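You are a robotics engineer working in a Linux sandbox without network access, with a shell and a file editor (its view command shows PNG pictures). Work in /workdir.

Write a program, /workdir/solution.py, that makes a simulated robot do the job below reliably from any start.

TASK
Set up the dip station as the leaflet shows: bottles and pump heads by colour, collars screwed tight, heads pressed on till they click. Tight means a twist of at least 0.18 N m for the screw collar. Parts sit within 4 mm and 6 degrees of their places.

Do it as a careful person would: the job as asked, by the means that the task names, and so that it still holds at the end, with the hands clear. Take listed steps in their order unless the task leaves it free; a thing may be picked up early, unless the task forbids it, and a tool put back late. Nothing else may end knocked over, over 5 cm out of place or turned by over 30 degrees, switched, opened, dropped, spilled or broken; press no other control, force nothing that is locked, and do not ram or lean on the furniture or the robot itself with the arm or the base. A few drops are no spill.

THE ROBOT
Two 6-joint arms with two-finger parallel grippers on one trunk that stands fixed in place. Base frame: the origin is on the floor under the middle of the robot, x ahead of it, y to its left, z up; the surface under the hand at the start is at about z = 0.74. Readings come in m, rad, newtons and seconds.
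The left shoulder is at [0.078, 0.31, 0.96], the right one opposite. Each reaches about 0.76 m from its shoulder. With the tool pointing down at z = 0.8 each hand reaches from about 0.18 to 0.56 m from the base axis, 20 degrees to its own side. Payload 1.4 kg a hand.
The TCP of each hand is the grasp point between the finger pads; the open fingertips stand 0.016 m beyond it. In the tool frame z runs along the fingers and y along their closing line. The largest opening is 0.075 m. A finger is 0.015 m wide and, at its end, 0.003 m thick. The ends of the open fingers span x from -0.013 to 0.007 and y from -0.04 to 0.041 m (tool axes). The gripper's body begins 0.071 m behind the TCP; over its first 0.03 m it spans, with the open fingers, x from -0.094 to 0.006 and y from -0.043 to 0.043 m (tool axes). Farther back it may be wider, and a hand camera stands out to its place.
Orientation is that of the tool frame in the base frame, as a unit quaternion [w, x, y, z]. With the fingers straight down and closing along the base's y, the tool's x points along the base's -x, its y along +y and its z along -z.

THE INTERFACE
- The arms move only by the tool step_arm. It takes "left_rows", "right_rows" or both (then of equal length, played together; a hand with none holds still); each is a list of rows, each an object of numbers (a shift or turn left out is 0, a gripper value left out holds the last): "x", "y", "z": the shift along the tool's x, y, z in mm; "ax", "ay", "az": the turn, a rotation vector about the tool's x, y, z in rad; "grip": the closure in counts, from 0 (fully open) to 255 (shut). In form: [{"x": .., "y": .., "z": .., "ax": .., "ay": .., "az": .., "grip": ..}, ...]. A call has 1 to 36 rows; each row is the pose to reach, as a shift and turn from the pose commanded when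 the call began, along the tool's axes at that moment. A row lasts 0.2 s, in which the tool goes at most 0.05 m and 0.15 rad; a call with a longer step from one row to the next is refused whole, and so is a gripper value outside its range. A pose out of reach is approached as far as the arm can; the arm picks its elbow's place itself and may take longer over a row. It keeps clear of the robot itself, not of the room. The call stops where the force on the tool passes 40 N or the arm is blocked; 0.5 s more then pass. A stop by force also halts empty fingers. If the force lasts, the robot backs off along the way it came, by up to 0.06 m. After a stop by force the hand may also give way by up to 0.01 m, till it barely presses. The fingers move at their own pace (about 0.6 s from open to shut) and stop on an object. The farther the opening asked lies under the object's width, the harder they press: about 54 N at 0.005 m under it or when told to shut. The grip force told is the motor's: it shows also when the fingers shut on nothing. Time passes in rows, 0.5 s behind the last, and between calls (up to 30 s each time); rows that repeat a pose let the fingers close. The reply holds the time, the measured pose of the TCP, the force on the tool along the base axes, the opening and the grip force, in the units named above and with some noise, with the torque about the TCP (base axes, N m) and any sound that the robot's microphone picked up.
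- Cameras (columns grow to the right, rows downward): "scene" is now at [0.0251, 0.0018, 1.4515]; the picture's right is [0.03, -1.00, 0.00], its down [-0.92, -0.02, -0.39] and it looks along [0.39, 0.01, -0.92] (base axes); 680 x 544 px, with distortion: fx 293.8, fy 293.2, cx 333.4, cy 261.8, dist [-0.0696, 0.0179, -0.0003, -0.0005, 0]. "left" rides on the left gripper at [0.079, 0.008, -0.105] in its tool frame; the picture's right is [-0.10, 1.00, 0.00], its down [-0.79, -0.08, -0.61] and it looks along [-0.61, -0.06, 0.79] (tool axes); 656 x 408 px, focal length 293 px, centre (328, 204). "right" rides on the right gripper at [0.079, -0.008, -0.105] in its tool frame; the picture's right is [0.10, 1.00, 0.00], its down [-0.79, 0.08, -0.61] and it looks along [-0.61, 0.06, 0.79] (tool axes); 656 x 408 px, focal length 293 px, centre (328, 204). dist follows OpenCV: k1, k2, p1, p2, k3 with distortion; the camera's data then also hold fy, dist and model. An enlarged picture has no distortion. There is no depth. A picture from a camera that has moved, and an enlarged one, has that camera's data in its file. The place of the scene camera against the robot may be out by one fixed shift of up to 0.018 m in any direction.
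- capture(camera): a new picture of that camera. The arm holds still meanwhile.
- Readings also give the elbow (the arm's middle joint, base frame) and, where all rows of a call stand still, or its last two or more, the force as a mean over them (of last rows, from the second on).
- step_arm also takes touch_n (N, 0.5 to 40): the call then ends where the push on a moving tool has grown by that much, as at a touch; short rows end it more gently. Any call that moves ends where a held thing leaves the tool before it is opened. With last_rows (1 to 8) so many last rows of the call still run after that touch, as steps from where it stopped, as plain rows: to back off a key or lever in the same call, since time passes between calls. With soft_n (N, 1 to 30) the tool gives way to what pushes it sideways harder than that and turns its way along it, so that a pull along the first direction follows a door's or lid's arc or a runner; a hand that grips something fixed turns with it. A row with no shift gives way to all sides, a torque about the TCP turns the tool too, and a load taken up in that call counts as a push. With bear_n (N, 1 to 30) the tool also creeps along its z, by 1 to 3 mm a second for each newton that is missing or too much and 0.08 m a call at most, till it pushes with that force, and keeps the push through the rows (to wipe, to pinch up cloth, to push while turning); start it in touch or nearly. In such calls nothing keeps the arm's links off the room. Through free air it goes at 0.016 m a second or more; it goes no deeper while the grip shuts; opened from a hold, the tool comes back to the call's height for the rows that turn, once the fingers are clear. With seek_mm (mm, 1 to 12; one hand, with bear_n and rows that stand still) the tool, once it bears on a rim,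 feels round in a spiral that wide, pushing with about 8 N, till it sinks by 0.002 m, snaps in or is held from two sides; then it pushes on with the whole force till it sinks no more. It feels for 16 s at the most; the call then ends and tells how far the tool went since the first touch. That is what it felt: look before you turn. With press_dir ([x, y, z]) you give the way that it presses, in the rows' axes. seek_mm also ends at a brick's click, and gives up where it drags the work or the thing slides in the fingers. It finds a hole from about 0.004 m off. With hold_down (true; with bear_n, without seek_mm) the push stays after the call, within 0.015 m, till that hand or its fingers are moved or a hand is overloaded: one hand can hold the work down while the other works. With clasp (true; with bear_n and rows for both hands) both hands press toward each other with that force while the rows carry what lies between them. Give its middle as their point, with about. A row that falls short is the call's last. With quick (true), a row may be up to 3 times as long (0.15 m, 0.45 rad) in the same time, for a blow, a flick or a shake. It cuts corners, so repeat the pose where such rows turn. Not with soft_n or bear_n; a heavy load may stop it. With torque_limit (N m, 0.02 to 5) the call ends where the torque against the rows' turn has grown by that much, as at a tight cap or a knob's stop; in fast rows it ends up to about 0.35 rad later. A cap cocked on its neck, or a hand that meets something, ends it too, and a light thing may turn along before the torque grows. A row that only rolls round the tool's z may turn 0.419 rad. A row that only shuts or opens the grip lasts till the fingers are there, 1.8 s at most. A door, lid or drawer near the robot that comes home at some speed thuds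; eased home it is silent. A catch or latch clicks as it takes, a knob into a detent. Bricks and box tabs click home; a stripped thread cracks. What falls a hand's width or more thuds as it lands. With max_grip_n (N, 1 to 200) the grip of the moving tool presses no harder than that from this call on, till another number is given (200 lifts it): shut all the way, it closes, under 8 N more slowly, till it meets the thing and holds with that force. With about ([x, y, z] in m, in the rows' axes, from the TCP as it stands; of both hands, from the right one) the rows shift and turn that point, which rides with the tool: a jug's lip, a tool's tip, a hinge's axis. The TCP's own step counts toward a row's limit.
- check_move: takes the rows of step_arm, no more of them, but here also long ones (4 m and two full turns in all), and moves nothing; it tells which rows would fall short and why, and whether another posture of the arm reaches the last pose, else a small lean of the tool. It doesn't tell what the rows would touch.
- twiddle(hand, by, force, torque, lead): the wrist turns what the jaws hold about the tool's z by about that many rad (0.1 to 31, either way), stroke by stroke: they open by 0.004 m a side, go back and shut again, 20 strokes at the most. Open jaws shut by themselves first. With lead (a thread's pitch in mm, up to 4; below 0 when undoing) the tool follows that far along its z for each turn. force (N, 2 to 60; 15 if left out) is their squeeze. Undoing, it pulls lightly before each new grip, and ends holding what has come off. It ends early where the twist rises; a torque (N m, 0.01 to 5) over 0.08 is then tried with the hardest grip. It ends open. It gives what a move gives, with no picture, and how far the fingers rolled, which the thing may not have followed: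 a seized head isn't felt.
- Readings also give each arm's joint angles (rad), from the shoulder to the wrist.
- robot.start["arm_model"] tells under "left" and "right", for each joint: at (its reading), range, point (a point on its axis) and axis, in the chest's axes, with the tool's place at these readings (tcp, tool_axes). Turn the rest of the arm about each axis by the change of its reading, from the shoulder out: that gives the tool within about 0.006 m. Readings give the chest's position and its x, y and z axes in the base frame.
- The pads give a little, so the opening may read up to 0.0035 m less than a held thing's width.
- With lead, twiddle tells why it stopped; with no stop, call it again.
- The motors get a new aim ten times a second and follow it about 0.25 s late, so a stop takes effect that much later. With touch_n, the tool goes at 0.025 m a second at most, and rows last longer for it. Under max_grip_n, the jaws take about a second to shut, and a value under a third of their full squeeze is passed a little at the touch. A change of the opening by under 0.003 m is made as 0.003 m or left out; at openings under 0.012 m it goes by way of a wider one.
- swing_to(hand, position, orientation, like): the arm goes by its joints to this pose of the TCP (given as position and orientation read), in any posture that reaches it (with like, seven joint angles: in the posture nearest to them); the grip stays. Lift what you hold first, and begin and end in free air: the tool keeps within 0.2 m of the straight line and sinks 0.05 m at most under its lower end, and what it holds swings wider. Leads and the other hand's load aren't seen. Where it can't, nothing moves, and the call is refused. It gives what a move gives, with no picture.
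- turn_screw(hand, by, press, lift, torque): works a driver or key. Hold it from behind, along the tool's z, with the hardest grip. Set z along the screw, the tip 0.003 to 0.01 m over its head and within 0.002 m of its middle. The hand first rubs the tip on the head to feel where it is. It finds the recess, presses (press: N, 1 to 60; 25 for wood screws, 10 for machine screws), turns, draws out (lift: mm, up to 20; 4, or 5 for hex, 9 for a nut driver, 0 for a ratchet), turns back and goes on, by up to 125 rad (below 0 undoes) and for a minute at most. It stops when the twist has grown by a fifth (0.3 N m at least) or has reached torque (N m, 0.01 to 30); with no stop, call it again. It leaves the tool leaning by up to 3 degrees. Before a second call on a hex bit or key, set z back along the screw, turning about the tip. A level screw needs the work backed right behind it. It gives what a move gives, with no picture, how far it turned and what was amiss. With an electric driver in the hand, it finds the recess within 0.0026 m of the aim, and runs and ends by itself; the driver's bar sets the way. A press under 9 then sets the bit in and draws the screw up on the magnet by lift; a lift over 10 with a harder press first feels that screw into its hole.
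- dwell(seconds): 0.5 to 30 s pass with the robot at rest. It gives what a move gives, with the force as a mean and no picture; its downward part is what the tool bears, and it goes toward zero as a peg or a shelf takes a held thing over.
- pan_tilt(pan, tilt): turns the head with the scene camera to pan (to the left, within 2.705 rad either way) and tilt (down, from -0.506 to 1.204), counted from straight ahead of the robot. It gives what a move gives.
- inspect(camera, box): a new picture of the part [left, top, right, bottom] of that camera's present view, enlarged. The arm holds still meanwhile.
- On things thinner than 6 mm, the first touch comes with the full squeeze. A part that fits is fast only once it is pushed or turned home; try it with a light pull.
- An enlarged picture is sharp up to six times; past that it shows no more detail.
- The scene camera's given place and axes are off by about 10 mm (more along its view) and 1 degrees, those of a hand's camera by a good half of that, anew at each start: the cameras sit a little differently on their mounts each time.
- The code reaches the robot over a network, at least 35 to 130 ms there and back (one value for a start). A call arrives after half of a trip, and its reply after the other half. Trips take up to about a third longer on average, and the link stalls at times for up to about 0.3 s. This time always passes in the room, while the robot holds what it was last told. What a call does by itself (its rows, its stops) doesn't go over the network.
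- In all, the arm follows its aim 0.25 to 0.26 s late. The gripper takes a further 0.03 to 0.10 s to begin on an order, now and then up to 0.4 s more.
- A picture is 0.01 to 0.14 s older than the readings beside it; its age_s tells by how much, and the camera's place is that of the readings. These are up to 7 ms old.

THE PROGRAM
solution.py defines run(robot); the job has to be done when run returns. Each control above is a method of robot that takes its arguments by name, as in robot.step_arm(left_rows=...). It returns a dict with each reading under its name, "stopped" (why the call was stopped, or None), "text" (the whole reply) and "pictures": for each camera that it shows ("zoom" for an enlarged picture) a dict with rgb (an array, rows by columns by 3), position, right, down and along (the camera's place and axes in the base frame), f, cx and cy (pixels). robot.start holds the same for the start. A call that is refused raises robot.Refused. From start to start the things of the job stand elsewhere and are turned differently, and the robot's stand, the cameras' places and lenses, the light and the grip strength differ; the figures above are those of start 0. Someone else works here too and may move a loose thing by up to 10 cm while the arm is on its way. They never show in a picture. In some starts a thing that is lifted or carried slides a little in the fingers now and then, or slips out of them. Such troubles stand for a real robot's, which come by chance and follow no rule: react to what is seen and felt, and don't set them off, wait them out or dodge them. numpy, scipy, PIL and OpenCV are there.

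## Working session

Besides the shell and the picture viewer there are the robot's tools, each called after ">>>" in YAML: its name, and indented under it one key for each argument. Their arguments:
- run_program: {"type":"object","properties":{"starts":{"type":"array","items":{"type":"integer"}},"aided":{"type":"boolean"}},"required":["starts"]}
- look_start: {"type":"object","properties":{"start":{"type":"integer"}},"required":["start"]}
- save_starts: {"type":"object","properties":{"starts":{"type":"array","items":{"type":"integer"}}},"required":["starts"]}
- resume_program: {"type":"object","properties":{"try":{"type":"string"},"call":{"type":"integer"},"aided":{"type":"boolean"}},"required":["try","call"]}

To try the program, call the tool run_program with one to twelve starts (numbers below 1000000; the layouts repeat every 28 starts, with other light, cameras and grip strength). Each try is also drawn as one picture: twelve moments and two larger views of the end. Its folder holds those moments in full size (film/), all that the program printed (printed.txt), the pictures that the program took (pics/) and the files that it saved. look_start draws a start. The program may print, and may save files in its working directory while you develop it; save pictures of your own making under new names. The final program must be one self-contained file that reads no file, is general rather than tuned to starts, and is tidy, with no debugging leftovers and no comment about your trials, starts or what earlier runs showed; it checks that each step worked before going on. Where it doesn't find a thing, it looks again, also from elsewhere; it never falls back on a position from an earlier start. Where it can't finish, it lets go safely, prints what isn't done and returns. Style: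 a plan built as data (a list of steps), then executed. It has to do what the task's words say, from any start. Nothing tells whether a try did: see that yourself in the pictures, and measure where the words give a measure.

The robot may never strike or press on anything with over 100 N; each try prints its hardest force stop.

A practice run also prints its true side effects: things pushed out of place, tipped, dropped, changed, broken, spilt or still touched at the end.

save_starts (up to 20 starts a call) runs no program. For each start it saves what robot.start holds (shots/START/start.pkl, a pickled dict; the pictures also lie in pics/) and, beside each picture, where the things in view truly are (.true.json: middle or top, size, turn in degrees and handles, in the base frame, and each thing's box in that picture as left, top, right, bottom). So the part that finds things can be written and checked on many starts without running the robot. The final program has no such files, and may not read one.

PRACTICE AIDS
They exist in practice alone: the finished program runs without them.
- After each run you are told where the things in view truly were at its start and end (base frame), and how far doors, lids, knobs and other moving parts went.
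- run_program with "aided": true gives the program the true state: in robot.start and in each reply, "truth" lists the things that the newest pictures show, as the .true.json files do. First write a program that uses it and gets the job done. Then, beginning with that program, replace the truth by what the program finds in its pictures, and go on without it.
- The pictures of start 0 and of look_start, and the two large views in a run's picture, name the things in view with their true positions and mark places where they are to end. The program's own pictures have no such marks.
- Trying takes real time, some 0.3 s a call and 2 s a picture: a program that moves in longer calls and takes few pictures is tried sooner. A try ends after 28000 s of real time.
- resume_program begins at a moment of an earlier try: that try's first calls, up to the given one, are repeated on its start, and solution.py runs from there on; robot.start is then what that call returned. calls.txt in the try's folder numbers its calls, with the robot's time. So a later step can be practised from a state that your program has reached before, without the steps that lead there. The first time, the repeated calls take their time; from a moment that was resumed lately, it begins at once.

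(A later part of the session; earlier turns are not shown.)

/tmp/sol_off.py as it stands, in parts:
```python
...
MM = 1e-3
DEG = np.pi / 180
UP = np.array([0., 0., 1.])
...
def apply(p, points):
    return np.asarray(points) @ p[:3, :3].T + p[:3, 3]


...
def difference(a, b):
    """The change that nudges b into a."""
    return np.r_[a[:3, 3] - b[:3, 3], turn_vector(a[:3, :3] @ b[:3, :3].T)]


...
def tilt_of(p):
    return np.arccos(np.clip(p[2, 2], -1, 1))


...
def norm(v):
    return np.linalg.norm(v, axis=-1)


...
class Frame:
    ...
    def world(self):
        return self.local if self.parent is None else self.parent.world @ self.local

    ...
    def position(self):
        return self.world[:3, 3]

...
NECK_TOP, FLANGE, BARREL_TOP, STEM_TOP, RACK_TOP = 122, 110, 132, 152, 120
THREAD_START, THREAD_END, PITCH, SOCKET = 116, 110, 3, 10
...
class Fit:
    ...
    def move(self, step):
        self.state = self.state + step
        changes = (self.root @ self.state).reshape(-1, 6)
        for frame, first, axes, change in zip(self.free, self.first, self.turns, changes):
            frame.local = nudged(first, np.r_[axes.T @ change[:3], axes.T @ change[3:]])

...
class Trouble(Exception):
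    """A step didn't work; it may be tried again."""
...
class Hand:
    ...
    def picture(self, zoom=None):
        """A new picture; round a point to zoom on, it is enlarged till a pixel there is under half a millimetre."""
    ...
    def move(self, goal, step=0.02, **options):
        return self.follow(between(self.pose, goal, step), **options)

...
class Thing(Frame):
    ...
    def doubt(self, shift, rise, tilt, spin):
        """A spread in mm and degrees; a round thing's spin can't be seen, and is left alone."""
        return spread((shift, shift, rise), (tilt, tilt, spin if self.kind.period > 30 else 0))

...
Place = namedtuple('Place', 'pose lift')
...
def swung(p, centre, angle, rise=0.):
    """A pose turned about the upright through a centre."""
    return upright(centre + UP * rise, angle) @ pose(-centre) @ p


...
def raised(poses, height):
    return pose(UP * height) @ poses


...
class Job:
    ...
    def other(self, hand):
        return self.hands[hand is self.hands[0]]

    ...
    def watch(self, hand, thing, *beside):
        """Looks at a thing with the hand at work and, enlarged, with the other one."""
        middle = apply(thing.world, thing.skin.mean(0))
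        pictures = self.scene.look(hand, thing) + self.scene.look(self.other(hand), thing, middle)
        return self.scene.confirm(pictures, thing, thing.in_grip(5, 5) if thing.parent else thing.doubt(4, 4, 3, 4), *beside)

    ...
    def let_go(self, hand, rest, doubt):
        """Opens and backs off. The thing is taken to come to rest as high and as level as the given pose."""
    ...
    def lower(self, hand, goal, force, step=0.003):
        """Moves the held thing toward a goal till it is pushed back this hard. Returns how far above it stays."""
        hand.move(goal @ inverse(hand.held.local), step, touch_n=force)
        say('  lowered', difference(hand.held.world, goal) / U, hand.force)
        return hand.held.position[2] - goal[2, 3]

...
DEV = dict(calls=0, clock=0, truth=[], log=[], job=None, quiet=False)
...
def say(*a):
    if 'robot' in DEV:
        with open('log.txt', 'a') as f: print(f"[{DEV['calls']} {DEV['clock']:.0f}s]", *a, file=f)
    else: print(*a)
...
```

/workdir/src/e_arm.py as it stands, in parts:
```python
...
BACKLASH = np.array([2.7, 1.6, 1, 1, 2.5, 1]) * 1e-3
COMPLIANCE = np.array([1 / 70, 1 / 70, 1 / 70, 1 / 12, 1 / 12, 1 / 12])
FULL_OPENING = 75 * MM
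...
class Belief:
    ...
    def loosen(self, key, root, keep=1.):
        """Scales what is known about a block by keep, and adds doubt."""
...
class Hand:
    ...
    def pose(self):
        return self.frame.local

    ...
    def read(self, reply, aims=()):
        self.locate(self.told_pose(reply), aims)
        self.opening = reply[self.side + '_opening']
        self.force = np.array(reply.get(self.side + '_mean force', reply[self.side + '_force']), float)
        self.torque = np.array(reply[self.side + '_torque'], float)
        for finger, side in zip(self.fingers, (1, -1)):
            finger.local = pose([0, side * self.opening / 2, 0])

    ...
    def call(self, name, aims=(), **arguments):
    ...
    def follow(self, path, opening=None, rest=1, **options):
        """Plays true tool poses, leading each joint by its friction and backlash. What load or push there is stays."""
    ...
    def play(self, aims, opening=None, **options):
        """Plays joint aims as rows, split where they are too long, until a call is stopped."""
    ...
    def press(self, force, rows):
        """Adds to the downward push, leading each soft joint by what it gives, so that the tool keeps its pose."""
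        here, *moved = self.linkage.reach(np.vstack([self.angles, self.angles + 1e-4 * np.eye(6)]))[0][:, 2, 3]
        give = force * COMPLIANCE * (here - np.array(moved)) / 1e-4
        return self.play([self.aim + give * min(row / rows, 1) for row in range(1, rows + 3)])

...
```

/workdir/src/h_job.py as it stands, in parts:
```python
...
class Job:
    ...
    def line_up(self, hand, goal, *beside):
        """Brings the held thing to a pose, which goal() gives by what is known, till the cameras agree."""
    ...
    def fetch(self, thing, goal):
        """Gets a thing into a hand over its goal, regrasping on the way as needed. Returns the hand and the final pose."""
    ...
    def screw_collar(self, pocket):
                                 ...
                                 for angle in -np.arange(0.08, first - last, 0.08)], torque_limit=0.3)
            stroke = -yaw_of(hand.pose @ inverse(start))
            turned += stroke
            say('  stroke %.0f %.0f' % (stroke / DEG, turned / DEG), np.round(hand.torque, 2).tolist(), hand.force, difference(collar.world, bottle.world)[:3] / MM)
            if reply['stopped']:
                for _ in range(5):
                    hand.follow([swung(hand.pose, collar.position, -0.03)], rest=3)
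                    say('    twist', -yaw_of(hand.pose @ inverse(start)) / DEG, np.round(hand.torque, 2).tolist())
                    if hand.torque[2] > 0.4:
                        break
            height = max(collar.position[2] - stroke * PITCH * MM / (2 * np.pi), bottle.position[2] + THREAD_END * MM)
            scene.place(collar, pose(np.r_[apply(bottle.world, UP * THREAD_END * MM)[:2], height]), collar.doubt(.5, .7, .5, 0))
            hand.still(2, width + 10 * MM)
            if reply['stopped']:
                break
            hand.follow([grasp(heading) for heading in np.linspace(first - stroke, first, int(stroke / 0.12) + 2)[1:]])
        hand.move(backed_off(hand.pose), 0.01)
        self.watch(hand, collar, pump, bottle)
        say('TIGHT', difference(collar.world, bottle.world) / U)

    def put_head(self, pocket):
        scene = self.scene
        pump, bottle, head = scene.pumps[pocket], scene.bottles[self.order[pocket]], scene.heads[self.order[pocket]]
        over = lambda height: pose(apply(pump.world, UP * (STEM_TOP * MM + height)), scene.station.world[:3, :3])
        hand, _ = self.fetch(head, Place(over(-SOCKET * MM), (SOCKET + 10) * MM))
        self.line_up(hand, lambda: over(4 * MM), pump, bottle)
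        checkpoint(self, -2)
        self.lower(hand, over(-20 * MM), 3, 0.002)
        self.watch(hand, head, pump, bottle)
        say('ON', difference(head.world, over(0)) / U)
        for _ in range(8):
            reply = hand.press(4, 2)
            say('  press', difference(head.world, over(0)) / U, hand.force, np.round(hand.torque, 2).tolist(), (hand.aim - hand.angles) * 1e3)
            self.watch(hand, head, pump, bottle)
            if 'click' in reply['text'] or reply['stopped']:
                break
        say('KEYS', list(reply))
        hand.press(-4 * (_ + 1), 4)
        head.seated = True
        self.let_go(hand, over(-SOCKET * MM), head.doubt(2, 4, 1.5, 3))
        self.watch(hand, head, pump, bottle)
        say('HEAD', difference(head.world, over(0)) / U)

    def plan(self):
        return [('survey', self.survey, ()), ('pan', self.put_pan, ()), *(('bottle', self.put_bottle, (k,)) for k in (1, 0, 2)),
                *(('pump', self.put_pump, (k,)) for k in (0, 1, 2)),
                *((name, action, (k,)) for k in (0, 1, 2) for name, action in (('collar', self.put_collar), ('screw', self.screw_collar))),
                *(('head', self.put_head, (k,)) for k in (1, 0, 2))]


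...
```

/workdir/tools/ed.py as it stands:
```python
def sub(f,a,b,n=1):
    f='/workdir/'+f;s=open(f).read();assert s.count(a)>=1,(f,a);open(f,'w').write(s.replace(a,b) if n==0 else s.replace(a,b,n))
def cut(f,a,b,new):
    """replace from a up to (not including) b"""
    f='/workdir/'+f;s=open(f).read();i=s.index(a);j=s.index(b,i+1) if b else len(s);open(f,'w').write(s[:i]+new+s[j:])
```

```bash
cd /workdir && cat tools/hooks.py tools/build.py tools/dry.py tools/offline.py tools/ed.py; ls runs
```

```text
# ================================================================ development hooks
import pickle, time, sys, traceback, os
np.set_printoptions(precision=1, suppress=True, linewidth=200)
U = np.r_[[MM] * 3, [DEG] * 3]
DEV = dict(calls=0, clock=0, truth=[], log=[], job=None, quiet=False)
_G = globals()
class _P(pickle.Pickler):
    def persistent_id(s, o):
        if o is DEV.get('robot'): return 'robot'
        if isinstance(o, type) and _G.get(o.__name__) is o and o.__module__ == Job.__module__: return o.__name__
class _U(pickle.Unpickler):
    def persistent_load(s, n): return DEV.get('robot') if n == 'robot' else _G[n]
def say(*a):
    if 'robot' in DEV:
        with open('log.txt', 'a') as f: print(f"[{DEV['calls']} {DEV['clock']:.0f}s]", *a, file=f)
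    else: print(*a)
def checkpoint(job, step):
    with open(f"ck_{DEV['calls']:04d}.pkl", 'wb') as f: _P(f).dump((job, step))
_call = Hand.call
def _logged(self, name, aims=(), **a):
    DEV['calls'] += 1
    r = _call(self, name, aims, **a)
    DEV['clock'] = r.get('clock', DEV['clock']); DEV['reply'] = r
    if r.get('truth'): DEV['truth'] = r['truth']
    extra = [l for l in r['text'].split('\n') if not l.startswith(('left', 'right', 'chest', 'clock', 'head', 'truth')) and name != 'capture']
    extra = [e[:200] for e in extra if e != r['stopped'] and 'stopped' not in e and 'times; it has' not in e]
    if r.get('stopped') or extra: say('   robot:', self.side, (r['stopped'] or '').replace('the force on the tool changed by as much as was asked', 'TOUCH').split('; the commanded pose now')[0][:230], extra or '')
    DEV['log'].append(dict(call=DEV['calls'], name=name, side=self.side, args={k: v for k, v in a.items() if 'rows' not in k}, pose=self.pose, angles=self.angles, aim=self.aim,
                           force=self.force, torque=self.torque, opening=self.opening, clock=DEV['clock']))
    return r
Hand.call = _logged
_play = Hand.play
def _play2(self, *a, **k):
    r = _play(self, *a, **k); DEV['log'][-1]['aim'] = self.aim; return r
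Hand.play = _play2
def draw(pic, frames, wanted=None, s=2, g=.8):
    im = cv2.resize((255 * (pic.raw / 255.) ** g).astype(np.uint8), None, fx=s, fy=s, interpolation=cv2.INTER_CUBIC)
    e = outline(pic, frames, wanted or frames, spacing=5)
    if e:
        o, w = edge_candidates(pic, e, 3); ok = np.max((w > .15) * (np.abs(o) < 1.3), 1)
        for p, k in zip(e['pixels'], ok):
            cv2.circle(im, tuple(((p + .5) * s * 16 - 8).astype(int)), 16, (0, 255, 255) if k else (255, 0, 255), -1, cv2.LINE_AA, 4)
    return np.ascontiguousarray(im[::-1, ::-1, ::-1])
def snap(pic, tag=''):
    sc = DEV['job'].scene
    cv2.imwrite(f"ov_{DEV['calls']:04d}_{pic.frame.parent.name[0]}{tag}.jpg", draw(pic, [sc.table] + sc.known(), sc.known()))
def rel(thing):
    sc = DEV['job'].scene
    return difference(inverse(sc.station.world) @ thing.world, np.eye(4)) / U
def truth_of(thing):
    key = thing.name.split()[-1]; sc = DEV['job'].scene; best = None
    mid = apply(inverse(sc.station.world) @ thing.world, (thing.skin.min(0) + thing.skin.max(0)) / 2) + [.608, 0, .74]
    for t in DEV['truth']:
        if t['name'].split()[-1] == key and (thing.colour or '') in t['name']:
            d = mid - t['centre']
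            if best is None or norm(d) < norm(best[0]): best = d, t
    if not best: return ''
    return f"err {best[0] / MM} yaw {wrap(rel(thing)[5] - best[1]['yaw'] - 90, thing.kind.period):.1f} tilt {best[1].get('tilt')}"
_find = Scene.find
def _find2(self, picture, thing, *a, **k):
    t = time.process_time(); r = _find(self, picture, thing, *a, **k)
    if r: say('  found', thing.name, '%.2f %d w%.2f m%.2f g%.2f s%.2f' % DEV['accepted'][2:8], rel(thing), truth_of(thing), f'{time.process_time() - t:.1f}s')
    return r
Scene.find = _find2
_fit = Scene.sight
def _fit2(self, *a):
    f = _fit(self, *a); DEV['fit'] = f; DEV.setdefault('fits', []).append(f); return f
Scene.sight = _fit2
_look = Scene.look
def _look2(self, hand, focus=None, zoom=None):
    before = hand.pose; DEV['fits'] = []; t = time.process_time()
    r = _look(self, hand, focus, zoom)
    for f in DEV['fits'][:1]: say('  look', hand.side, 'zoom' if zoom is not None else '', '%.2f %d' % f[2:4], difference(hand.pose, before) / U, [m.name for m in f.missing] or '', f'{time.process_time() - t:.1f}s')
    if not focus: snap(r[0])
    return r
Scene.look = _look2
_accept = Scene.accept
def _accept2(self, s): DEV['accepted'] = s; _accept(self, s)
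Scene.accept = _accept2
_confirm = Scene.confirm
def _confirm2(self, pictures, thing, *a, **k):
    before = thing.world; DEV['fits'] = []; r = _confirm(self, pictures, thing, *a, **k); A, B, *C = DEV['fits']; B = ([c for c in C if c is DEV['accepted']] + [B])[0]
    say('  confirm', thing.name, r, '%.2f %d w%.2f m%.2f' % A[2:6], 'WIDE %.2f %d w%.2f m%.2f' % B[2:6] if DEV['accepted'] is B else '', 'moved', difference(thing.world, before) / U, truth_of(thing))
    for p in pictures: snap(p)
    return r
Scene.confirm = _confirm2
def run(robot):
    DEV['robot'] = robot; DEV['reply'] = robot.start; DEV['truth'] = robot.start.get('truth', [])
    if RESUME:
        job, first = _U(open(RESUME, 'rb')).load(); DEV['calls'] = int(RESUME[-8:-4])
        for h in job.hands:
            h.read(robot.start)
            if not hasattr(h, 'lens'):
                import json; d = json.load(open(os.path.dirname(RESUME) + f'/../015_start3/pics/000_{h.side}.json')); h.lens = np.array([656, 408]), d['f'], np.array([d['cx'], d['cy']])
        for c, t in job.scene.heads.items(): t.solids = head_solids(c); t.skin = skin(t.solids, 9 * MM)
        say('TRUTH', [(t['name'][:12], np.round(t['centre'], 3).tolist(), t['yaw']) for t in DEV['truth'] if t['centre'][2] > .85])
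    else: job, first = Job(robot), 0
    DEV['job'] = job
    try:
        if 'experiment' in _G and RESUME: experiment(job)
        else:
            for k, (name, action, arguments) in enumerate(job.plan()):
                if k < first: continue
                say('STEP', k, name); checkpoint(job, k)
                if k >= LAST: break
                for attempt in range(4):
                    try: action(*arguments); break
                    except Trouble as e:
                        say('TROUBLE', e)
                        if 'where it was' not in str(e): raise
            else: checkpoint(job, k + 1)
            if 'experiment' in _G: experiment(job)
    except Exception as e: say(traceback.format_exc()); print('EXC', repr(e)); checkpoint(job, -1)
    say('END')
    pickle.dump(DEV['log'], open('log.pkl', 'wb'))
import sys,glob,argparse
p=argparse.ArgumentParser();p.add_argument('--final',action='store_true');p.add_argument('--resume');p.add_argument('--last',type=int,default=999);p.add_argument('--exp');p.add_argument('--out',default='/workdir/solution.py')
a=p.parse_args()
s=''.join(open(f).read() for f in sorted(glob.glob('/workdir/src/*.py')))
if not a.final:
    s+=open('/workdir/tools/hooks.py').read()+f'\nRESUME={("/workdir/"+a.resume) if a.resume else None!r}\nLAST={a.last}\n'
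    if a.exp:s+=open(a.exp).read()
compile(s,'solution.py','exec');open(a.out,'w').write(s);print(len(s.split('\n')),'lines')
"""kinematic dry run: ideal robot, no vision"""
exec(open('/workdir/tools/offline.py').read())
class Fake:
    def __init__(s,job):s.job=job;s.t=0;s.calls=0;s.turn={};s.verbose=False
def _dry_play(self,aims,opening=None,**o):
    F=DEV['fake'];F.t+=.2*len(aims)+.6;F.calls+=1;stopped=None;text=''
    P=self.linkage.reach(np.array([self.aim,*aims]))[0]
    if 'torque_limit' in o:
        F.turn[0]=F.turn.get(0,0)+1
        if F.turn[0]%8==0:stopped='the torque grew'
    self.torque=np.array([0,0,.5 if stopped or self.torque[2]>.4 and opening is None else 0])
    self.aim=aims[-1];self.readings=self.angles=np.clip(self.angles,self.aim-FRICTION-BACKLASH,self.aim+FRICTION+BACKLASH)
    self.frame.local=nudged(self.linkage.true_poses(self.angles[None],self.calibration)[0],self.slack)
    if opening is not None:
        if opening==0:
            t=min(F.job.scene.known(),key=lambda t:norm(apply(t.world,UP*t.kind.height)-self.pose[:3,3]));opening=t.kind.width
        self.opening=opening
        for finger,side in zip(self.fingers,(1,-1)):finger.local=pose([0,side*opening/2,0])
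    return dict(stopped=stopped,text='click')
def dry(job):
    DEV['fake']=Fake(job);DEV['job']=job
    Hand.play=_dry_play;Scene.look=lambda s,*a,**k:[None];Scene.confirm=lambda s,*a,**k:True
    Hand.press=lambda s,*a:dict(stopped=None,text='click')
    globals()['checkpoint']=lambda *a:None
    globals()['say']=lambda *a:print(*a) if a[0].startswith(('HOP','ARC','TROUBLE')) else None
    return DEV['fake']
import subprocess,sys
subprocess.run(['python','/workdir/tools/build.py','--out','/tmp/sol_off.py'],stdout=subprocess.DEVNULL)
exec(compile(open('/tmp/sol_off.py').read(),'/tmp/sol_off.py','exec'))
import json,glob
def load(path):
    job,step=_U(open(path,'rb')).load();DEV['job']=job;return job
def pics_of(run):
    """call number -> (side, data)"""
    log=pickle.load(open(run+'/log.pkl','rb'));log=[l for l in log if l['name'] in('capture','inspect')]
    files=[f for f in sorted(glob.glob(run+'/pics/*.json'),key=lambda f:int(f.split('/')[-1].split('_')[0])) if '/000_' not in f and 'true' not in f]
    files=files[-len(log):]
    return {l['call']:(l,f) for l,f in zip(log,files)}
def picture_of(job,entry):
    l,f=entry;d=json.load(open(f));d['rgb']=cv2.imread(f[:-4]+'png')[...,::-1]
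    hand=job.hands[l['side']=='right']
    hand.locate(camera_pose(d)@inverse(hand.told_mount));hand.opening=l['opening']
    for finger,side in zip(hand.fingers,(1,-1)):finger.local=pose([0,side*hand.opening/2,0])
    return hand,Picture(d,hand.camera,[hand.frame]+[Frame('finger',f.solids,f.local,hand.frame) for f in hand.fingers],hand.tint)
def sub(f,a,b,n=1):
    f='/workdir/'+f;s=open(f).read();assert s.count(a)>=1,(f,a);open(f,'w').write(s.replace(a,b) if n==0 else s.replace(a,b,n))
def cut(f,a,b,new):
    """replace from a up to (not including) b"""
    f='/workdir/'+f;s=open(f).read();i=s.index(a);j=s.index(b,i+1) if b else len(s);open(f,'w').write(s[:i]+new+s[j:])
001_start0
003_start11
004_start0
004_start8
005_start0
006_start0
006_start8
007_start0
007_start3
007_start8
008_start0
009_start0
010_start0
011_start0
012_start0
013_start0
014_start3
015_start3
016_start3
017_start3
018_start3
019_start3
020_start3
021_start3
022_start3
023_start3
024_start3
```

```bash
cd /workdir && python - <<'E'
exec(open('tools/ed.py').read())
sub('src/e_arm.py',"COMPLIANCE = np.array([1 / 70, 1 / 70, 1 / 70, 1 / 12, 1 / 12, 1 / 12])","COMPLIANCE = np.array([5, 5, 4, 85, 85, 85]) * 1e-3")
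E
cat > /tmp/exp.py <<'E'

def experiment(job):
    sc=job.scene;hand=[h for h in job.hands if h.held][0];head=hand.held
    pocket=job.order.index(head.colour);pump=sc.pumps[pocket];bottle=sc.bottles[head.colour]
    over = lambda height: pose(apply(pump.world, UP * (STEM_TOP * MM + height)), sc.station.world[:3, :3])
    say('F0',hand.force,'lean',tilt_of(hand.pose@np.diag([1,-1,-1,1]))/DEG)
    job.lower(hand, over(-20 * MM), 3, 0.002)
    job.watch(hand, head, pump, bottle)
    say('ON', difference(head.world, over(0)) / U)
    before=hand.aim;p0=hand.pose;F0=hand.force
    for k in range(8):
        reply=hand.press(4.5,2)
        say('  press',4.5*(k+1),difference(hand.pose,p0)/U,hand.force,np.round(hand.torque,2).tolist(),(hand.aim-hand.angles)*1e3)
        r=job.other(hand).call('capture',camera=job.other(hand).side)
        say('    ',[(t['name'][:12], np.round(np.array(t['centre'])*1e3, 1).tolist(), t['yaw'],t.get('tilt')) for t in DEV['truth'] if 'yellow' in t['name']])
        if 'snap' in reply['text'] or reply['stopped'] or hand.force[2]-F0[2]>30:break
    if not reply['stopped']:hand.play(list(np.linspace(hand.aim,before,6)[1:])+[before])
    say('UNLOADED',difference(hand.pose,p0)/U,hand.force)
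    sc.belief.loosen(hand.frame,3*hand.SLACK)
    job.watch(hand, head, pump, bottle)
    say('ON', difference(head.world, over(0)) / U)
    say('    ',[(t['name'][:12], np.round(np.array(t['centre'])*1e3, 1).tolist(), t['yaw'],t.get('tilt')) for t in DEV['truth'] if 'yellow' in t['name']])
    for a in (.06,.06,.06,-.06,-.06,-.06):
        hand.follow([swung(hand.pose,head.position,a)],rest=2)
        r=job.other(hand).call('capture',camera=job.other(hand).side)
        say('  twist',np.round(hand.torque,2).tolist(),[(t['name'][:12], t['yaw']) for t in DEV['truth'] if 'yellow' in t['name']])
    head.seated = True
    job.let_go(hand, over(-SOCKET * MM), head.doubt(2, 4, 1.5, 3))
    job.watch(hand, head, pump, bottle)
    say('HEAD', difference(head.world, over(0)) / U)
E
python tools/build.py --resume runs/024_start3/ck_0614.pkl --exp /tmp/exp.py
```

```text
1670 lines
```

>>> resume_program:
  try: "024_start3"
  call: 614
  aided: true

```text
start 3: the program ran to its end; ended at 990 s after 29 calls; force stops 0; side effects: none; picture: runs/025_start3/film.png
truly, at the start (base frame, m): drip pan middle [0.405, 0.263, 0.752], turned -78.0 degrees; red dip bottle middle [0.645, 0.315, 0.801], turned -88.0 degrees; pump middle [0.628, -0.24, 0.826], turned -90.0 degrees; yellow dip bottle middle [0.535, 0.241, 0.801], turned -68.0 degrees; pump middle [0.628, -0.3, 0.826], turned -90.0 degrees; green dip bottle middle [0.499, 0.411, 0.801], turned -95.0 degrees; pump middle [0.628, -0.36, 0.826], turned -90.0 degrees; screw collar middle [0.525, -0.2, 0.749], turned -119.0 degrees; red pump head middle [0.329, -0.181, 0.752], turned 167.0 degrees; screw collar middle [0.495, -0.274, 0.749], turned -79.0 degrees; yellow pump head middle [0.441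, -0.348, 0.752], turned -146.0 degrees; screw collar middle [0.539, -0.37, 0.749], turned -53.0 degrees; green pump head middle [0.342, -0.038, 0.752], turned -168.0 degrees
truly, at the end (base frame, m): drip pan middle [0.539, 0.0, 0.758], turned -90.0 degrees; red dip bottle middle [0.608, 0.085, 0.807], turned -90.0 degrees; pump middle [0.607, 0.085, 0.834], turned -56.0 degrees; yellow dip bottle middle [0.608, 0.0, 0.807], turned -91.0 degrees; pump middle [0.608, 0.0, 0.834], turned -75.0 degrees; green dip bottle middle [0.608, -0.085, 0.807], turned -90.0 degrees; pump middle [0.608, -0.086, 0.834], turned -33.0 degrees; screw collar middle [0.608, -0.085, 0.865], turned -130.0 degrees; red pump head middle [0.329, -0.181, 0.752], turned 167.0 degrees; screw collar middle [0.608, 0.0, 0.865], turned -42.0 degrees; yellow pump head middle [0.591, -0.001, 0.912], turned -88.0 degrees; screw collar middle [0.608, 0.085, 0.865], turned 26.0 degrees; green pump head middle [0.342, -0.038, 0.752], turned -168.0 degrees; leaflet middle [0.809, 0.17, 0.873], turned -82.0 degrees
```

```bash
cd /workdir && cut -c1-260 runs/025_start3/log.txt
```

```text
[614 0s] TRUTH [('screw collar', [0.608, -0.085, 0.865], -130.0), ('screw collar', [0.608, 0.0, 0.865], -41.0), ('yellow pump ', [0.592, -0.001, 0.925], -90.0), ('screw collar', [0.608, 0.085, 0.865], 26.0), ('leaflet', [0.809, 0.17, 0.873], -82.0)]
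[614 0s] F0 [-3.5 -1.7 -0.1] lean 50.03049007634135
[615 967s]    robot: right stopped in row 6 (right hand): TOUCH 
[615 967s]   lowered [ 0.9  1.1 19.1  0.2 -0.4 -0.1] [-1.1 -0.9  0.4]
[616 967s]   look right  0.81 518 [ 0.7  0.1 -1.1 -0.2  0.1 -0.2]  0.3s
[617 967s]   look left zoom 0.88 791 [-0.5 -0.1  0.3 -0.  -0.1  0.1]  0.3s
[617 967s]   confirm yellow head True 0.57 137 w0.78 m0.85  moved [-0.7 -0.3  0.1  0.1 -0.1  0. ] err [0.3 0.6 0.1] yaw -0.2 tilt 1
[617 967s] ON [ 0.9  0.7 -1.9  0.1 -0.4 -0.2]
[618 970s]   press 4.5 [-2.1 -1.1 -3.  -0.4  0.7  0. ] [-0.4 -0.5  4.9] [0.01, -0.06, -0.02] [-2.2 10.2 11.4 43.8 -1.1  0.6]
[619 970s]      [('yellow dip b', [608.0, 0.0, 807.0], -90.0, 0), ('yellow pump ', [592.0, 0.0, 919.0], -90.0, 1)]
[620 972s]   press 9.0 [-2.9 -1.9 -7.4 -0.6  1.1  0. ] [-1.6 -0.5 11. ] [0.05, -0.05, -0.01] [-1.5 18.  16.1 97.9 -3.2  0.5]
[621 972s]      [('yellow dip b', [608.0, 0.0, 807.0], -90.0, 0), ('yellow pump ', [592.0, 0.0, 916.0], -90.0, 1)]
[622 973s]    robot: right  ['heard: snap']
[622 973s]   press 13.5 [ -4.7  -2.7 -14.2  -1.    1.9   0. ] [-1.7 -0.8 14.4] [0.11, -0.15, -0.02] [ -1.5  21.9  21.9 147.   -5.2   0.9]
[623 973s]      [('yellow dip b', [608.0, 0.0, 807.0], -90.0, 0), ('yellow pump ', [592.0, 0.0, 912.0], -90.0, 0)]
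[624 975s] UNLOADED [-3.6 -1.8 -6.7 -0.6  1.5  0.1] [-1.3 -0.9 -2.7]
[625 975s]   look right  0.82 595 [ 1.8  0.5 -0.9 -0.   0.4  0.1]  0.4s
[626 975s]   look left zoom 0.88 824 [ 1.8  0.2 -0.  -0.   0.  -0. ]  0.3s
[626 975s]   confirm yellow head True 0.60 144 w0.74 m0.85  moved [ 0.4  0.1 -0.1  0.  -0.1  0. ] err [1.7 1.4 0.6] yaw 0.1 tilt 1
[626 975s] ON [ -1.1  -0.5 -10.   -0.5   1.4   0.1]
[626 975s]      [('yellow dip b', [607.0, -1.0, 807.0], -90.0, 1), ('yellow pump ', [590.0, -2.0, 912.0], -90.0, 1)]
[628 978s]   twist [-0.05, 0.02, -0.1] [('yellow dip b', -89.0), ('yellow pump ', -87.0)]
[630 979s]   twist [-0.05, 0.05, -0.05] [('yellow dip b', -89.0), ('yellow pump ', -83.0)]
[632 981s]   twist [0.0, -0.01, -0.11] [('yellow dip b', -89.0), ('yellow pump ', -79.0)]
[634 982s]   twist [-0.02, -0.02, 0.1] [('yellow dip b', -91.0), ('yellow pump ', -82.0)]
[636 984s]   twist [0.06, 0.0, 0.09] [('yellow dip b', -91.0), ('yellow pump ', -85.0)]
[638 985s]   twist [-0.03, -0.02, 0.08] [('yellow dip b', -91.0), ('yellow pump ', -88.0)]
[642 989s]   look right  0.75 380 [ 2.4  0.5  0.1 -0.1  0.   0.2]  0.2s
[643 989s]   look left zoom 0.89 858 [-0.1 -0.7  0.2  0.  -0.1 -0. ]  0.3s
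[643 989s]   confirm yellow head True 0.77 167 w0.82 m0.95 WIDE 0.82 179 w0.88 m0.95 moved [2.3 1.3 0.1 1.4 1.7 0.3] err [1.3 0.7 0.7] yaw -0.3 tilt 1
[643 989s] HEAD [-0.5  0.7 -9.9  1.4  1.6  1.7]
[643 989s] END
```

```bash
cd /workdir && python - <<'E'
exec(open('tools/ed.py').read())
cut('src/h_job.py',"    def put_head(self, pocket):","    def plan(self):",'''    def snap_on(self, hand):
        """Presses the held thing down ever harder till it clicks, and eases off again. Returns whether it clicked."""
        eased, resting = hand.aim, hand.force[2]
        for _ in range(9):
            reply = hand.press(4, 2)
            clicked = 'snap' in reply['text'] or 'click' in reply['text']
            say('  press', hand.force)
            if clicked or reply['stopped'] or max(hand.force[2] - resting, norm(hand.force) - 2) > 31:
                break
        if not reply['stopped']:
            hand.play([*np.linspace(hand.aim, eased + 0.06 * (hand.aim - eased), 5)[1:]])
        self.scene.belief.loosen(hand.frame, 3 * hand.SLACK)
        return clicked

    def put_head(self, pocket):
        scene = self.scene
        pump, bottle, head = scene.pumps[pocket], scene.bottles[self.order[pocket]], scene.heads[self.order[pocket]]
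        over = lambda height: pose(apply(pump.world, UP * (STEM_TOP * MM + height)), scene.station.world[:3, :3])
        hand, _ = self.fetch(head, Place(over(-SOCKET * MM), (SOCKET + 10) * MM))
        for _ in range(4):
            self.line_up(hand, lambda: over(4 * MM), pump, bottle)
            for force in (3, 4):
                self.lower(hand, over(-12 * MM), force, 0.002)
                self.watch(hand, head, pump, bottle)
                miss = difference(head.world, over(0))
                say('ON', miss / U)
                if miss[2] < -1 * MM or norm(miss[:2]) > 2 * MM:
                    break
            if norm(miss[:2]) < 2.5 * MM:
                head.seated = self.snap_on(hand)
                self.watch(hand, head, pump, bottle)
                if head.seated or head.position[2] < over((1.5 - SOCKET) * MM)[2, 3]:
                    break
            hand.move(raised(hand.pose, over(5 * MM)[2, 3] - head.position[2]), 0.003)
        else:
            raise Trouble(f"the {head.name} doesn't click on")
        head.seated = True
        askew = difference(head.world, over(0))[5]
        if abs(askew) > 2 * DEG:
            hand.move(swung(hand.pose, head.position, -askew), 0.005)
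        self.let_go(hand, over(-SOCKET * MM), head.doubt(2, 2, 1.5, 3))
        self.watch(hand, head, pump, bottle)
        say('HEAD', difference(head.world, over(0)) / U)

''')
sub('src/h_job.py',"""                    if hand.torque[2] > 0.4:
                        break
""","""                    if hand.torque[2] > 0.4:
                        break
                self.other(hand).picture(); say('    before release', [t['yaw'] for t in DEV['truth'] if 'collar' in t['name'] and t['centre'][2] > .85])
""")
sub('src/h_job.py',"say('TIGHT', difference(collar.world, bottle.world) / U)","say('TIGHT', difference(collar.world, bottle.world) / U, [t['yaw'] for t in DEV['truth'] if 'collar' in t['name'] and t['centre'][2] > .85])")
E
python tools/build.py
```

```text
1662 lines
```

>>> run_program:
  starts: [1,2,4,5,6,7]
  aided: true

```text
start 1: the program ran to its end; ended at 1032 s after 656 calls; force stops 0; side effects: none; picture: runs/026_start1/film.png
truly, at the start (base frame, m): drip pan middle [0.398, 0.123, 0.752], turned -114.0 degrees; red dip bottle middle [0.609, 0.307, 0.801], turned -68.0 degrees; pump middle [0.628, -0.24, 0.826], turned -90.0 degrees; yellow dip bottle middle [0.527, 0.228, 0.801], turned -75.0 degrees; pump middle [0.628, -0.3, 0.826], turned -90.0 degrees; green dip bottle middle [0.437, 0.414, 0.801], turned -55.0 degrees; pump middle [0.628, -0.36, 0.826], turned -90.0 degrees; screw collar middle [0.574, -0.196, 0.749], turned -110.0 degrees; red pump head middle [0.306, -0.145, 0.752], turned 164.0 degrees; screw collar middle [0.511, -0.21, 0.749], turned -99.0 degrees; yellow pump head middle [0.468, -0.339, 0.752], turned 160.0 degrees; screw collar middle [0.571, -0.333, 0.749], turned -67.0 degrees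; green pump head middle [0.352, -0.053, 0.752], turned -156.0 degrees
truly, at the end (base frame, m): drip pan middle [0.541, 0.0, 0.758], turned -90.0 degrees; red dip bottle middle [0.608, 0.085, 0.807], turned -90.0 degrees; pump middle [0.607, 0.085, 0.834], turned -48.0 degrees; yellow dip bottle middle [0.608, 0.0, 0.807], turned -89.0 degrees; pump middle [0.607, 0.0, 0.834], turned -60.0 degrees; green dip bottle middle [0.608, -0.085, 0.807], turned -90.0 degrees; pump middle [0.608, -0.085, 0.834], turned -52.0 degrees; screw collar middle [0.608, 0.085, 0.865], turned -90.0 degrees; red pump head middle [0.591, 0.085, 0.912], turned -90.0 degrees; screw collar middle [0.608, 0.0, 0.865], turned -94.0 degrees; yellow pump head middle [0.591, 0.0, 0.912], turned -89.0 degrees; screw collar middle [0.608, -0.085, 0.865], turned -23.0 degrees; green pump head middle [0.592, -0.086, 0.912], turned -90.0 degrees; leaflet middle [0.785, 0.307, 0.873], turned -82.0 degrees

start 2: the program ran to its end; ended at 49 s after 32 calls; force stops 0; side effects: none; picture: runs/026_start2/film.png
truly, at the start (base frame, m): drip pan middle [0.362, 0.149, 0.752], turned -72.0 degrees; red dip bottle middle [0.533, 0.301, 0.801], turned -105.0 degrees; pump middle [0.628, -0.24, 0.826], turned -90.0 degrees; yellow dip bottle middle [0.571, 0.2, 0.801], turned -102.0 degrees; pump middle [0.628, -0.3, 0.826], turned -90.0 degrees; green dip bottle middle [0.46, 0.419, 0.801], turned -87.0 degrees; pump middle [0.628, -0.36, 0.826], turned -90.0 degrees; screw collar middle [0.431, -0.076, 0.749], turned -68.0 degrees; red pump head middle [0.352, -0.194, 0.752], turned 152.0 degrees; screw collar middle [0.554, -0.251, 0.749], turned -76.0 degrees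; yellow pump head middle [0.433, -0.328, 0.752], turned 175.0 degrees; screw collar middle [0.53, -0.329, 0.749], turned -89.0 degrees; green pump head middle [0.417, -0.175, 0.752], turned -176.0 degrees
truly, at the end (base frame, m): drip pan middle [0.362, 0.149, 0.752], turned -72.0 degrees; red dip bottle middle [0.533, 0.301, 0.801], turned -105.0 degrees; pump middle [0.628, -0.24, 0.826], turned -90.0 degrees; yellow dip bottle middle [0.571, 0.2, 0.801], turned -102.0 degrees; pump middle [0.628, -0.3, 0.826], turned -90.0 degrees; green dip bottle middle [0.46, 0.419, 0.801], turned -87.0 degrees; pump middle [0.628, -0.36, 0.826], turned -90.0 degrees; screw collar middle [0.431, -0.076, 0.749], turned -68.0 degrees; red pump head middle [0.352, -0.194, 0.752], turned 152.0 degrees; screw collar middle [0.554, -0.251, 0.749], turned -76.0 degrees; yellow pump head middle [0.433, -0.328, 0.752], turned 175.0 degrees; screw collar middle [0.53, -0.329, 0.749], turned -89.0 degrees; green pump head middle [0.417, -0.175, 0.752], turned -176.0 degrees; leaflet middle [0.763, 0.174, 0.873], turned -89.0 degrees
EXC Trouble('no grasp takes the pan to its place')

start 4: the program ran to its end; ended at 850 s after 524 calls; force stops 0; side effects: none; picture: runs/026_start4/film.png
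truly, at the start (base frame, m): drip pan middle [0.376, 0.125, 0.752], turned -66.0 degrees; red dip bottle middle [0.541, 0.3, 0.801], turned -94.0 degrees; pump middle [0.628, -0.24, 0.826], turned -90.0 degrees; yellow dip bottle middle [0.547, 0.222, 0.801], turned -87.0 degrees; pump middle [0.628, -0.3, 0.826], turned -90.0 degrees; green dip bottle middle [0.457, 0.387, 0.801], turned -104.0 degrees; pump middle [0.628, -0.36, 0.826], turned -90.0 degrees; screw collar middle [0.388, -0.084, 0.749], turned -88.0 degrees; red pump head middle [0.357, -0.262, 0.752], turned 178.0 degrees; screw collar middle [0.526, -0.174, 0.749], turned -91.0 degrees; yellow pump head middle [0.413, -0.395, 0.752], turned -175.0 degrees; screw collar middle [0.527, -0.358, 0.749], turned -92.0 degrees; green pump head middle [0.438, -0.21, 0.752], turned -180.0 degrees
truly, at the end (base frame, m): drip pan middle [0.539, 0.0, 0.758], turned -90.0 degrees; red dip bottle middle [0.608, 0.084, 0.807], turned -90.0 degrees; pump middle [0.608, 0.084, 0.834], turned -50.0 degrees; yellow dip bottle middle [0.608, 0.0, 0.807], turned -90.0 degrees; pump middle [0.608, 0.0, 0.834], turned -49.0 degrees; green dip bottle middle [0.608, -0.085, 0.807], turned -90.0 degrees; pump middle [0.608, -0.085, 0.834], turned -65.0 degrees; screw collar middle [0.608, 0.084, 0.865], turned -49.0 degrees; red pump head middle [0.357, -0.262, 0.752], turned 178.0 degrees; screw collar middle [0.608, 0.0, 0.865], turned -103.0 degrees; yellow pump head middle [0.439, -0.417, 0.75], turned 88.0 degrees; screw collar middle [0.608, -0.085, 0.865], turned -77.0 degrees; green pump head middle [0.438, -0.21, 0.752], turned -180.0 degrees; leaflet middle [0.741, 0.261, 0.873], turned -83.0 degrees
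EXC Trouble('the fingers missed the yellow head')

start 5: the program ran to its end; ended at 59 s after 35 calls; force stops 1, the hardest at 40 N; side effects: none; picture: runs/026_start5/film.png
truly, at the start (base frame, m): drip pan middle [0.381, 0.24, 0.752], turned -94.0 degrees; red dip bottle middle [0.556, 0.313, 0.801], turned -92.0 degrees; pump middle [0.628, -0.24, 0.826], turned -90.0 degrees; yellow dip bottle middle [0.538, 0.24, 0.801], turned -106.0 degrees; pump middle [0.628, -0.3, 0.826], turned -90.0 degrees; green dip bottle middle [0.471, 0.397, 0.801], turned -76.0 degrees; pump middle [0.628, -0.36, 0.826], turned -90.0 degrees; screw collar middle [0.508, -0.179, 0.749], turned -108.0 degrees; red pump head middle [0.356, -0.151, 0.752], turned 165.0 degrees; screw collar middle [0.562, -0.272, 0.749], turned -104.0 degrees; yellow pump head middle [0.345, -0.252, 0.752], turned -156.0 degrees; screw collar middle [0.561, -0.377, 0.749], turned -77.0 degrees; green pump head middle [0.442, -0.04, 0.752], turned -141.0 degrees
truly, at the end (base frame, m): drip pan middle [0.381, 0.24, 0.752], turned -94.0 degrees; red dip bottle middle [0.556, 0.313, 0.801], turned -92.0 degrees; pump middle [0.628, -0.24, 0.826], turned -90.0 degrees; yellow dip bottle middle [0.538, 0.24, 0.801], turned -106.0 degrees; pump middle [0.628, -0.3, 0.826], turned -90.0 degrees; green dip bottle middle [0.471, 0.397, 0.801], turned -76.0 degrees; pump middle [0.628, -0.36, 0.826], turned -90.0 degrees; screw collar middle [0.508, -0.179, 0.749], turned -108.0 degrees; red pump head middle [0.356, -0.151, 0.752], turned 165.0 degrees; screw collar middle [0.562, -0.272, 0.749], turned -104.0 degrees; yellow pump head middle [0.345, -0.252, 0.752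], turned -156.0 degrees; screw collar middle [0.561, -0.377, 0.749], turned -77.0 degrees; green pump head middle [0.442, -0.04, 0.752], turned -141.0 degrees; leaflet middle [0.765, 0.319, 0.873], turned -86.0 degrees
EXC Trouble('the left hand was stopped on its way: stopped in row 22 (left hand): the force on the tool passed its limit at 40 N (the readings are from after the stop); the commanded pose is now the measured one')

start 6: the program ran to its end; ended at 1185 s after 768 calls; force stops 0; side effects: none; picture: runs/026_start6/film.png
truly, at the start (base frame, m): drip pan middle [0.361, 0.167, 0.752], turned -102.0 degrees; red dip bottle middle [0.657, 0.293, 0.801], turned -74.0 degrees; pump middle [0.628, -0.24, 0.826], turned -90.0 degrees; pump middle [0.628, -0.3, 0.826], turned -90.0 degrees; green dip bottle middle [0.57, 0.38, 0.801], turned -52.0 degrees; pump middle [0.628, -0.36, 0.826], turned -90.0 degrees; screw collar middle [0.403, -0.075, 0.749], turned -93.0 degrees; red pump head middle [0.315, -0.223, 0.752], turned -169.0 degrees; screw collar middle [0.518, -0.213, 0.749], turned -83.0 degrees; yellow pump head middle [0.444, -0.371, 0.752], turned -151.0 degrees; screw collar middle [0.518, -0.298, 0.749], turned -87.0 degrees; green pump head middle [0.409, -0.169, 0.752], turned 177.0 degrees
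truly, at the end (base frame, m): drip pan middle [0.54, 0.002, 0.763], turned -90.0 degrees; red dip bottle middle [0.607, 0.085, 0.807], turned -90.0 degrees; pump middle [0.607, 0.085, 0.834], turned -65.0 degrees; yellow dip bottle middle [0.608, -0.001, 0.807], turned -90.0 degrees; pump middle [0.608, -0.001, 0.834], turned -87.0 degrees; green dip bottle middle [0.607, -0.085, 0.807], turned -90.0 degrees; pump middle [0.608, -0.085, 0.834], turned -59.0 degrees; screw collar middle [0.607, 0.085, 0.865], turned -61.0 degrees; red pump head middle [0.591, 0.085, 0.912], turned -90.0 degrees; screw collar middle [0.608, -0.001, 0.865], turned -63.0 degrees; yellow pump head middle [0.592, -0.001, 0.912], turned -90.0 degrees; screw collar middle [0.607, -0.085, 0.865], turned -81.0 degrees; green pump head middle [0.591, -0.085, 0.912], turned -89.0 degrees; leaflet middle [0.814, 0.266, 0.873], turned -90.0 degrees

start 7: the program ran to its end; ended at 74 s after 47 calls; force stops 0; side effects: none; picture: runs/026_start7/film.png
truly, at the start (base frame, m): drip pan middle [0.411, 0.24, 0.752], turned -121.0 degrees; red dip bottle middle [0.648, 0.204, 0.801], turned -76.0 degrees; pump middle [0.628, -0.24, 0.826], turned -90.0 degrees; yellow dip bottle middle [0.563, 0.222, 0.801], turned -74.0 degrees; pump middle [0.628, -0.3, 0.826], turned -90.0 degrees; green dip bottle middle [0.435, 0.396, 0.801], turned -70.0 degrees; pump middle [0.628, -0.36, 0.826], turned -90.0 degrees; screw collar middle [0.518, -0.212, 0.749], turned -106.0 degrees; red pump head middle [0.4, -0.289, 0.752], turned -173.0 degrees; screw collar middle [0.516, -0.279, 0.749], turned -96.0 degrees; yellow pump head middle [0.443, -0.401, 0.752], turned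 163.0 degrees; screw collar middle [0.548, -0.391, 0.749], turned -96.0 degrees; green pump head middle [0.405, -0.052, 0.752], turned -126.0 degrees
truly, at the end (base frame, m): drip pan middle [0.45, 0.105, 0.752], turned -109.0 degrees; red dip bottle middle [0.648, 0.204, 0.801], turned -76.0 degrees; pump middle [0.628, -0.24, 0.826], turned -90.0 degrees; yellow dip bottle middle [0.563, 0.222, 0.801], turned -74.0 degrees; pump middle [0.628, -0.3, 0.826], turned -90.0 degrees; green dip bottle middle [0.435, 0.396, 0.801], turned -70.0 degrees; pump middle [0.628, -0.36, 0.826], turned -90.0 degrees; screw collar middle [0.518, -0.212, 0.749], turned -106.0 degrees; screw collar middle [0.516, -0.279, 0.749], turned -96.0 degrees; screw collar middle [0.548, -0.391, 0.749], turned -96.0 degrees; green pump head middle [0.405, -0.052, 0.752], turned -126.0 degrees; leaflet middle [0.849, 0.196, 0.873], turned -96.0 degrees
EXC Trouble('the right hand was stopped on its way: stopped in row 13 (right hand): the held thing left the tool; the commanded pose is now the measured one')
```

```bash
cd /workdir; for d in runs/026_*; do echo "== $d"; grep -E "STEP|TROUBLE|Trouble|Error|heard|left the|END" $d/log.txt | tail -7 | cut -c1-220; done
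```

```text
== runs/026_start1
[520 866s] STEP 14 head
[550 906s]    robot: right  ['heard: snap']
[558 913s] STEP 15 head
[591 959s]    robot: left  ['heard: snap']
[599 966s] STEP 16 head
[648 1024s]    robot: right  ['heard: snap']
[656 1031s] END
== runs/026_start2
[0 0s] STEP 0 survey
[32 49s] STEP 1 pan
[32 49s] TROUBLE no grasp takes the pan to its place
    raise Trouble(f'no grasp takes the {thing.name} to its place')
<run_path>.Trouble: no grasp takes the pan to its place
[32 49s] END
== runs/026_start4
[434 688s] STEP 12 collar
[466 730s] STEP 13 screw
[514 836s] STEP 14 head
[524 850s] TROUBLE the fingers missed the yellow head
    raise Trouble(f'the fingers missed the {thing.name}')
<run_path>.Trouble: the fingers missed the yellow head
[524 850s] END
== runs/026_start5
[0 0s] STEP 0 survey
[32 48s] STEP 1 pan
[35 58s] TROUBLE the left hand was stopped on its way: stopped in row 22 (left hand): the force on the tool passed its limit at 40 N (the readings are from after the stop); the commanded pose is now the measured one
    raise Trouble(f"the {hand.side} hand was stopped on its way: {reply['stopped']}")
<run_path>.Trouble: the left hand was stopped on its way: stopped in row 22 (left hand): the force on the tool passed its limit at 40 N (the readings are from after the stop); the commanded pose is now the measured one
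[35 58s] END
== runs/026_start6
[543 915s] STEP 14 head
[589 977s]    robot: right  ['heard: snap']
[597 984s] STEP 15 head
[650 1050s]    robot: left  ['heard: snap']
[658 1058s] STEP 16 head
[760 1177s]    robot: right  ['heard: snap']
[768 1184s] END
== runs/026_start7
[0 0s] STEP 0 survey
[32 52s] STEP 1 pan
[47 74s]    robot: right stopped in row 13 (right hand): the held thing left the tool; the commanded pose is now the measured one 
[47 74s] TROUBLE the right hand was stopped on its way: stopped in row 13 (right hand): the held thing left the tool; the commanded pose is now the measured one
    raise Trouble(f"the {hand.side} hand was stopped on its way: {reply['stopped']}")
<run_path>.Trouble: the right hand was stopped on its way: stopped in row 13 (right hand): the held thing left the tool; the commanded pose is now the measured one
[47 74s] END
```

```bash
cd /workdir; echo == 2; grep -v "look" runs/026_start2/log.txt | cut -c1-170 | head -14; echo == 5; tail -n +1 runs/026_start5/log.txt | grep -A8 "STEP 1" | cut -c1-200; echo == 7;  grep -A30 "STEP 1" runs/026_start7/log.txt | grep -v "^  \|Traceb" | cut -c1-200; echo == 4; grep -A22 "STEP 14" runs/026_start4/log.txt | grep -v "^  \|Traceb" | cut -c1-200
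```

```text
== 2
[0 0s] STEP 0 survey
[16 16s]   found station 0.67 372 w0.62 m0.91 g0.81 s0.93 [0. 0. 0. 0. 0. 0.]  0.9s
[16 16s]   found rack 0.71 98 w0.70 m0.87 g0.64 s0.67 [  20.9 -303.    -0.    -0.     0.    -0.5]  0.5s
[16 16s]   found red bottle 0.77 103 w0.70 m0.86 g0.73 s1.00 [-73.6 302.1  -0.    0.    0.   75.1] err [ 1.4  1.1 -0. ] yaw 0.1 tilt 0 0.6s
[16 16s]   found yellow bottle 0.82 59 w0.78 m0.77 g0.69 s0.79 [-34.7 200.8  -0.   -0.    0.  -10.9] err [ 2.3  0.8 -0. ] yaw 1.1 tilt 0 0.6s
[16 16s]   found green bottle 0.93 164 w0.91 m0.94 g0.91 s0.96 [-146.2  420.7   -0.     0.     0.     3.3] err [ 1.8  1.7 -0. ] yaw 0.3 tilt 0 0.7s
[16 16s]   found pan 0.65 46 w0.53 m1.00 g0.57 s0.81 [87.6 61.6 -0.   0.   0.  -0.1] err [333.6 -87.4  -0. ] yaw -18.1 tilt 0 0.5s
[16 16s]   found collar 1.00 43 w1.00 m1.00 g0.96 s1.00 [-176.2  -77.    -0.     0.     0.    -2.4] err [ 0.8 -1.   0. ] yaw 5.6 tilt 0 0.2s
[16 16s]   found collar 0.97 30 w0.91 m0.99 g0.93 s1.00 [ -52.5 -252.9   -0.     0.     0.    -2.5] err [ 1.5 -1.9  0. ] yaw -1.5 tilt 0 0.2s
[16 16s]   found collar 0.97 31 w0.91 m0.99 g0.97 s1.00 [ -77.5 -332.6   -0.     0.     0.    -2.6] err [ 0.5 -3.6  0. ] yaw -3.6 tilt 0 0.2s
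[16 16s]   found red head 0.80 40 w0.71 m0.95 g0.88 s1.00 [-263.1 -210.8   -0.    -0.     0.  -119.1] err [ 0.9 -2.5 -0.5] yaw -1.1 tilt 0 0.5s
[16 16s]   found yellow head 0.84 31 w0.73 m0.85 g0.89 s1.00 [-175.6 -348.4   -0.    -0.     0.   -97.1] err [ 1.4 -4.2 -0.5] yaw -2.1 tilt 0 0.5s
[16 16s]   found green head 0.87 34 w0.81 m0.96 g0.93 s1.00 [-189.4 -193.1   -0.    -0.     0.   -86.6] err [ 0.7 -1.7 -0.5] yaw -0.6 tilt 0 0.5s
[32 49s] STEP 1 pan
== 5
[32 48s] STEP 1 pan
[32 48s] HOP pan left lean 50 True [538.  -11.  745.9]
[34 53s]   look right  0.73 934 [ 0.  -0.3 -0.   0.1  0.1 -0.1] ['pan'] 0.6s
[35 58s]    robot: left stopped in row 22 (left hand): the force on the tool passed its limit at 40 N (the readings are from after the stop); the commanded pose is now the measured one ['stops so far:
[35 58s] TROUBLE the left hand was stopped on its way: stopped in row 22 (left hand): the force on the tool passed its limit at 40 N (the readings are from after the stop); the commanded pose is now t
[35 58s] Traceback (most recent call last):
  File "solution.py", line 1650, in run
    try: action(*arguments); break
         ~~~~~~^^^^^^^^^^^^
== 7
[32 52s] STEP 1 pan
[32 52s] HOP pan right lean 40 True [534.  -12.7 745.9]
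[34 58s]   look right  0.89 418 [ 2.9  1.1 -2.  -0.5 -0.2  0. ]  0.3s
[34 58s]   confirm pan True 0.97 151 w0.91 m1.00  moved [ 0.1 -0.1 -0.  -0.   0.  -0.1] err [-1.   0.8  0. ] yaw 0.0 tilt 0
[39 63s]   look right  0.91 320 [ 2.7 -0.4 -0.1 -0.1  0.  -0.2]  0.2s
[39 63s]   confirm pan True 0.90 213 w0.81 m1.00  moved [-0.1 -0.2 -0.  -0.   0.   0. ] err [-1.1  0.6  0. ] yaw 0.0 tilt 0
[43 68s]   gripped 49.0 [ 1.4  2.3  2.7  0.7 -0.6 -0. ] [0.1 0.5 4.2]
[45 70s]   look left  0.72 590 [ 0.7  0.8  0.6 -0.1  0.  -0.1] ['red head', 'yellow head'] 0.7s
[46 70s]   look right  0.92 364 [ 0.8 -0.1 -0.3 -0.3  0.1 -0.1]  0.2s
[46 70s]   confirm pan True 0.87 134 w0.48 m1.00  moved [-0.6 -0.5 -1.8 -0.1  0.1  0.1] err [-0.3  2.  -0.1] yaw -0.0 tilt 1
[47 74s]    robot: right stopped in row 13 (right hand): the held thing left the tool; the commanded pose is now the measured one 
[47 74s] TROUBLE the right hand was stopped on its way: stopped in row 13 (right hand): the held thing left the tool; the commanded pose is now the measured one
<run_path>.Trouble: the right hand was stopped on its way: stopped in row 13 (right hand): the held thing left the tool; the commanded pose is now the measured one

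[47 74s] END
== 4
[514 836s] STEP 14 head
[514 836s] HOP yellow head right lean 50 True [627.3 -16.  900.2]
[516 842s]   look right  0.88 310 [-0.7 -0.8  0.1 -0.1  0.1 -0.1]  0.1s
[516 842s]   confirm yellow head True 0.83 79 w0.82 m0.87  moved [ 0.  0.  0.  0. -0.  0.] err [ 0.3 -1.6 -0. ] yaw -0.6 tilt 0
[520 846s]   look right  0.88 342 [ 0.6  1.3  1.2  0.  -0.   0.2]  0.1s
[520 846s]   confirm yellow head False 0.07 9 w0.03 m0.43  moved [0. 0. 0. 0. 0. 0.] err [-17.7  12.4  -1. ] yaw 61.4 tilt 39
[524 850s]   gripped 0.0 [ 0.4 -0.4  0.5  0.   0.1 -0.2] [ 0.3 -0.3 -1.6]
[524 850s] TROUBLE the fingers missed the yellow head
<run_path>.Trouble: the fingers missed the yellow head

[524 850s] END
```

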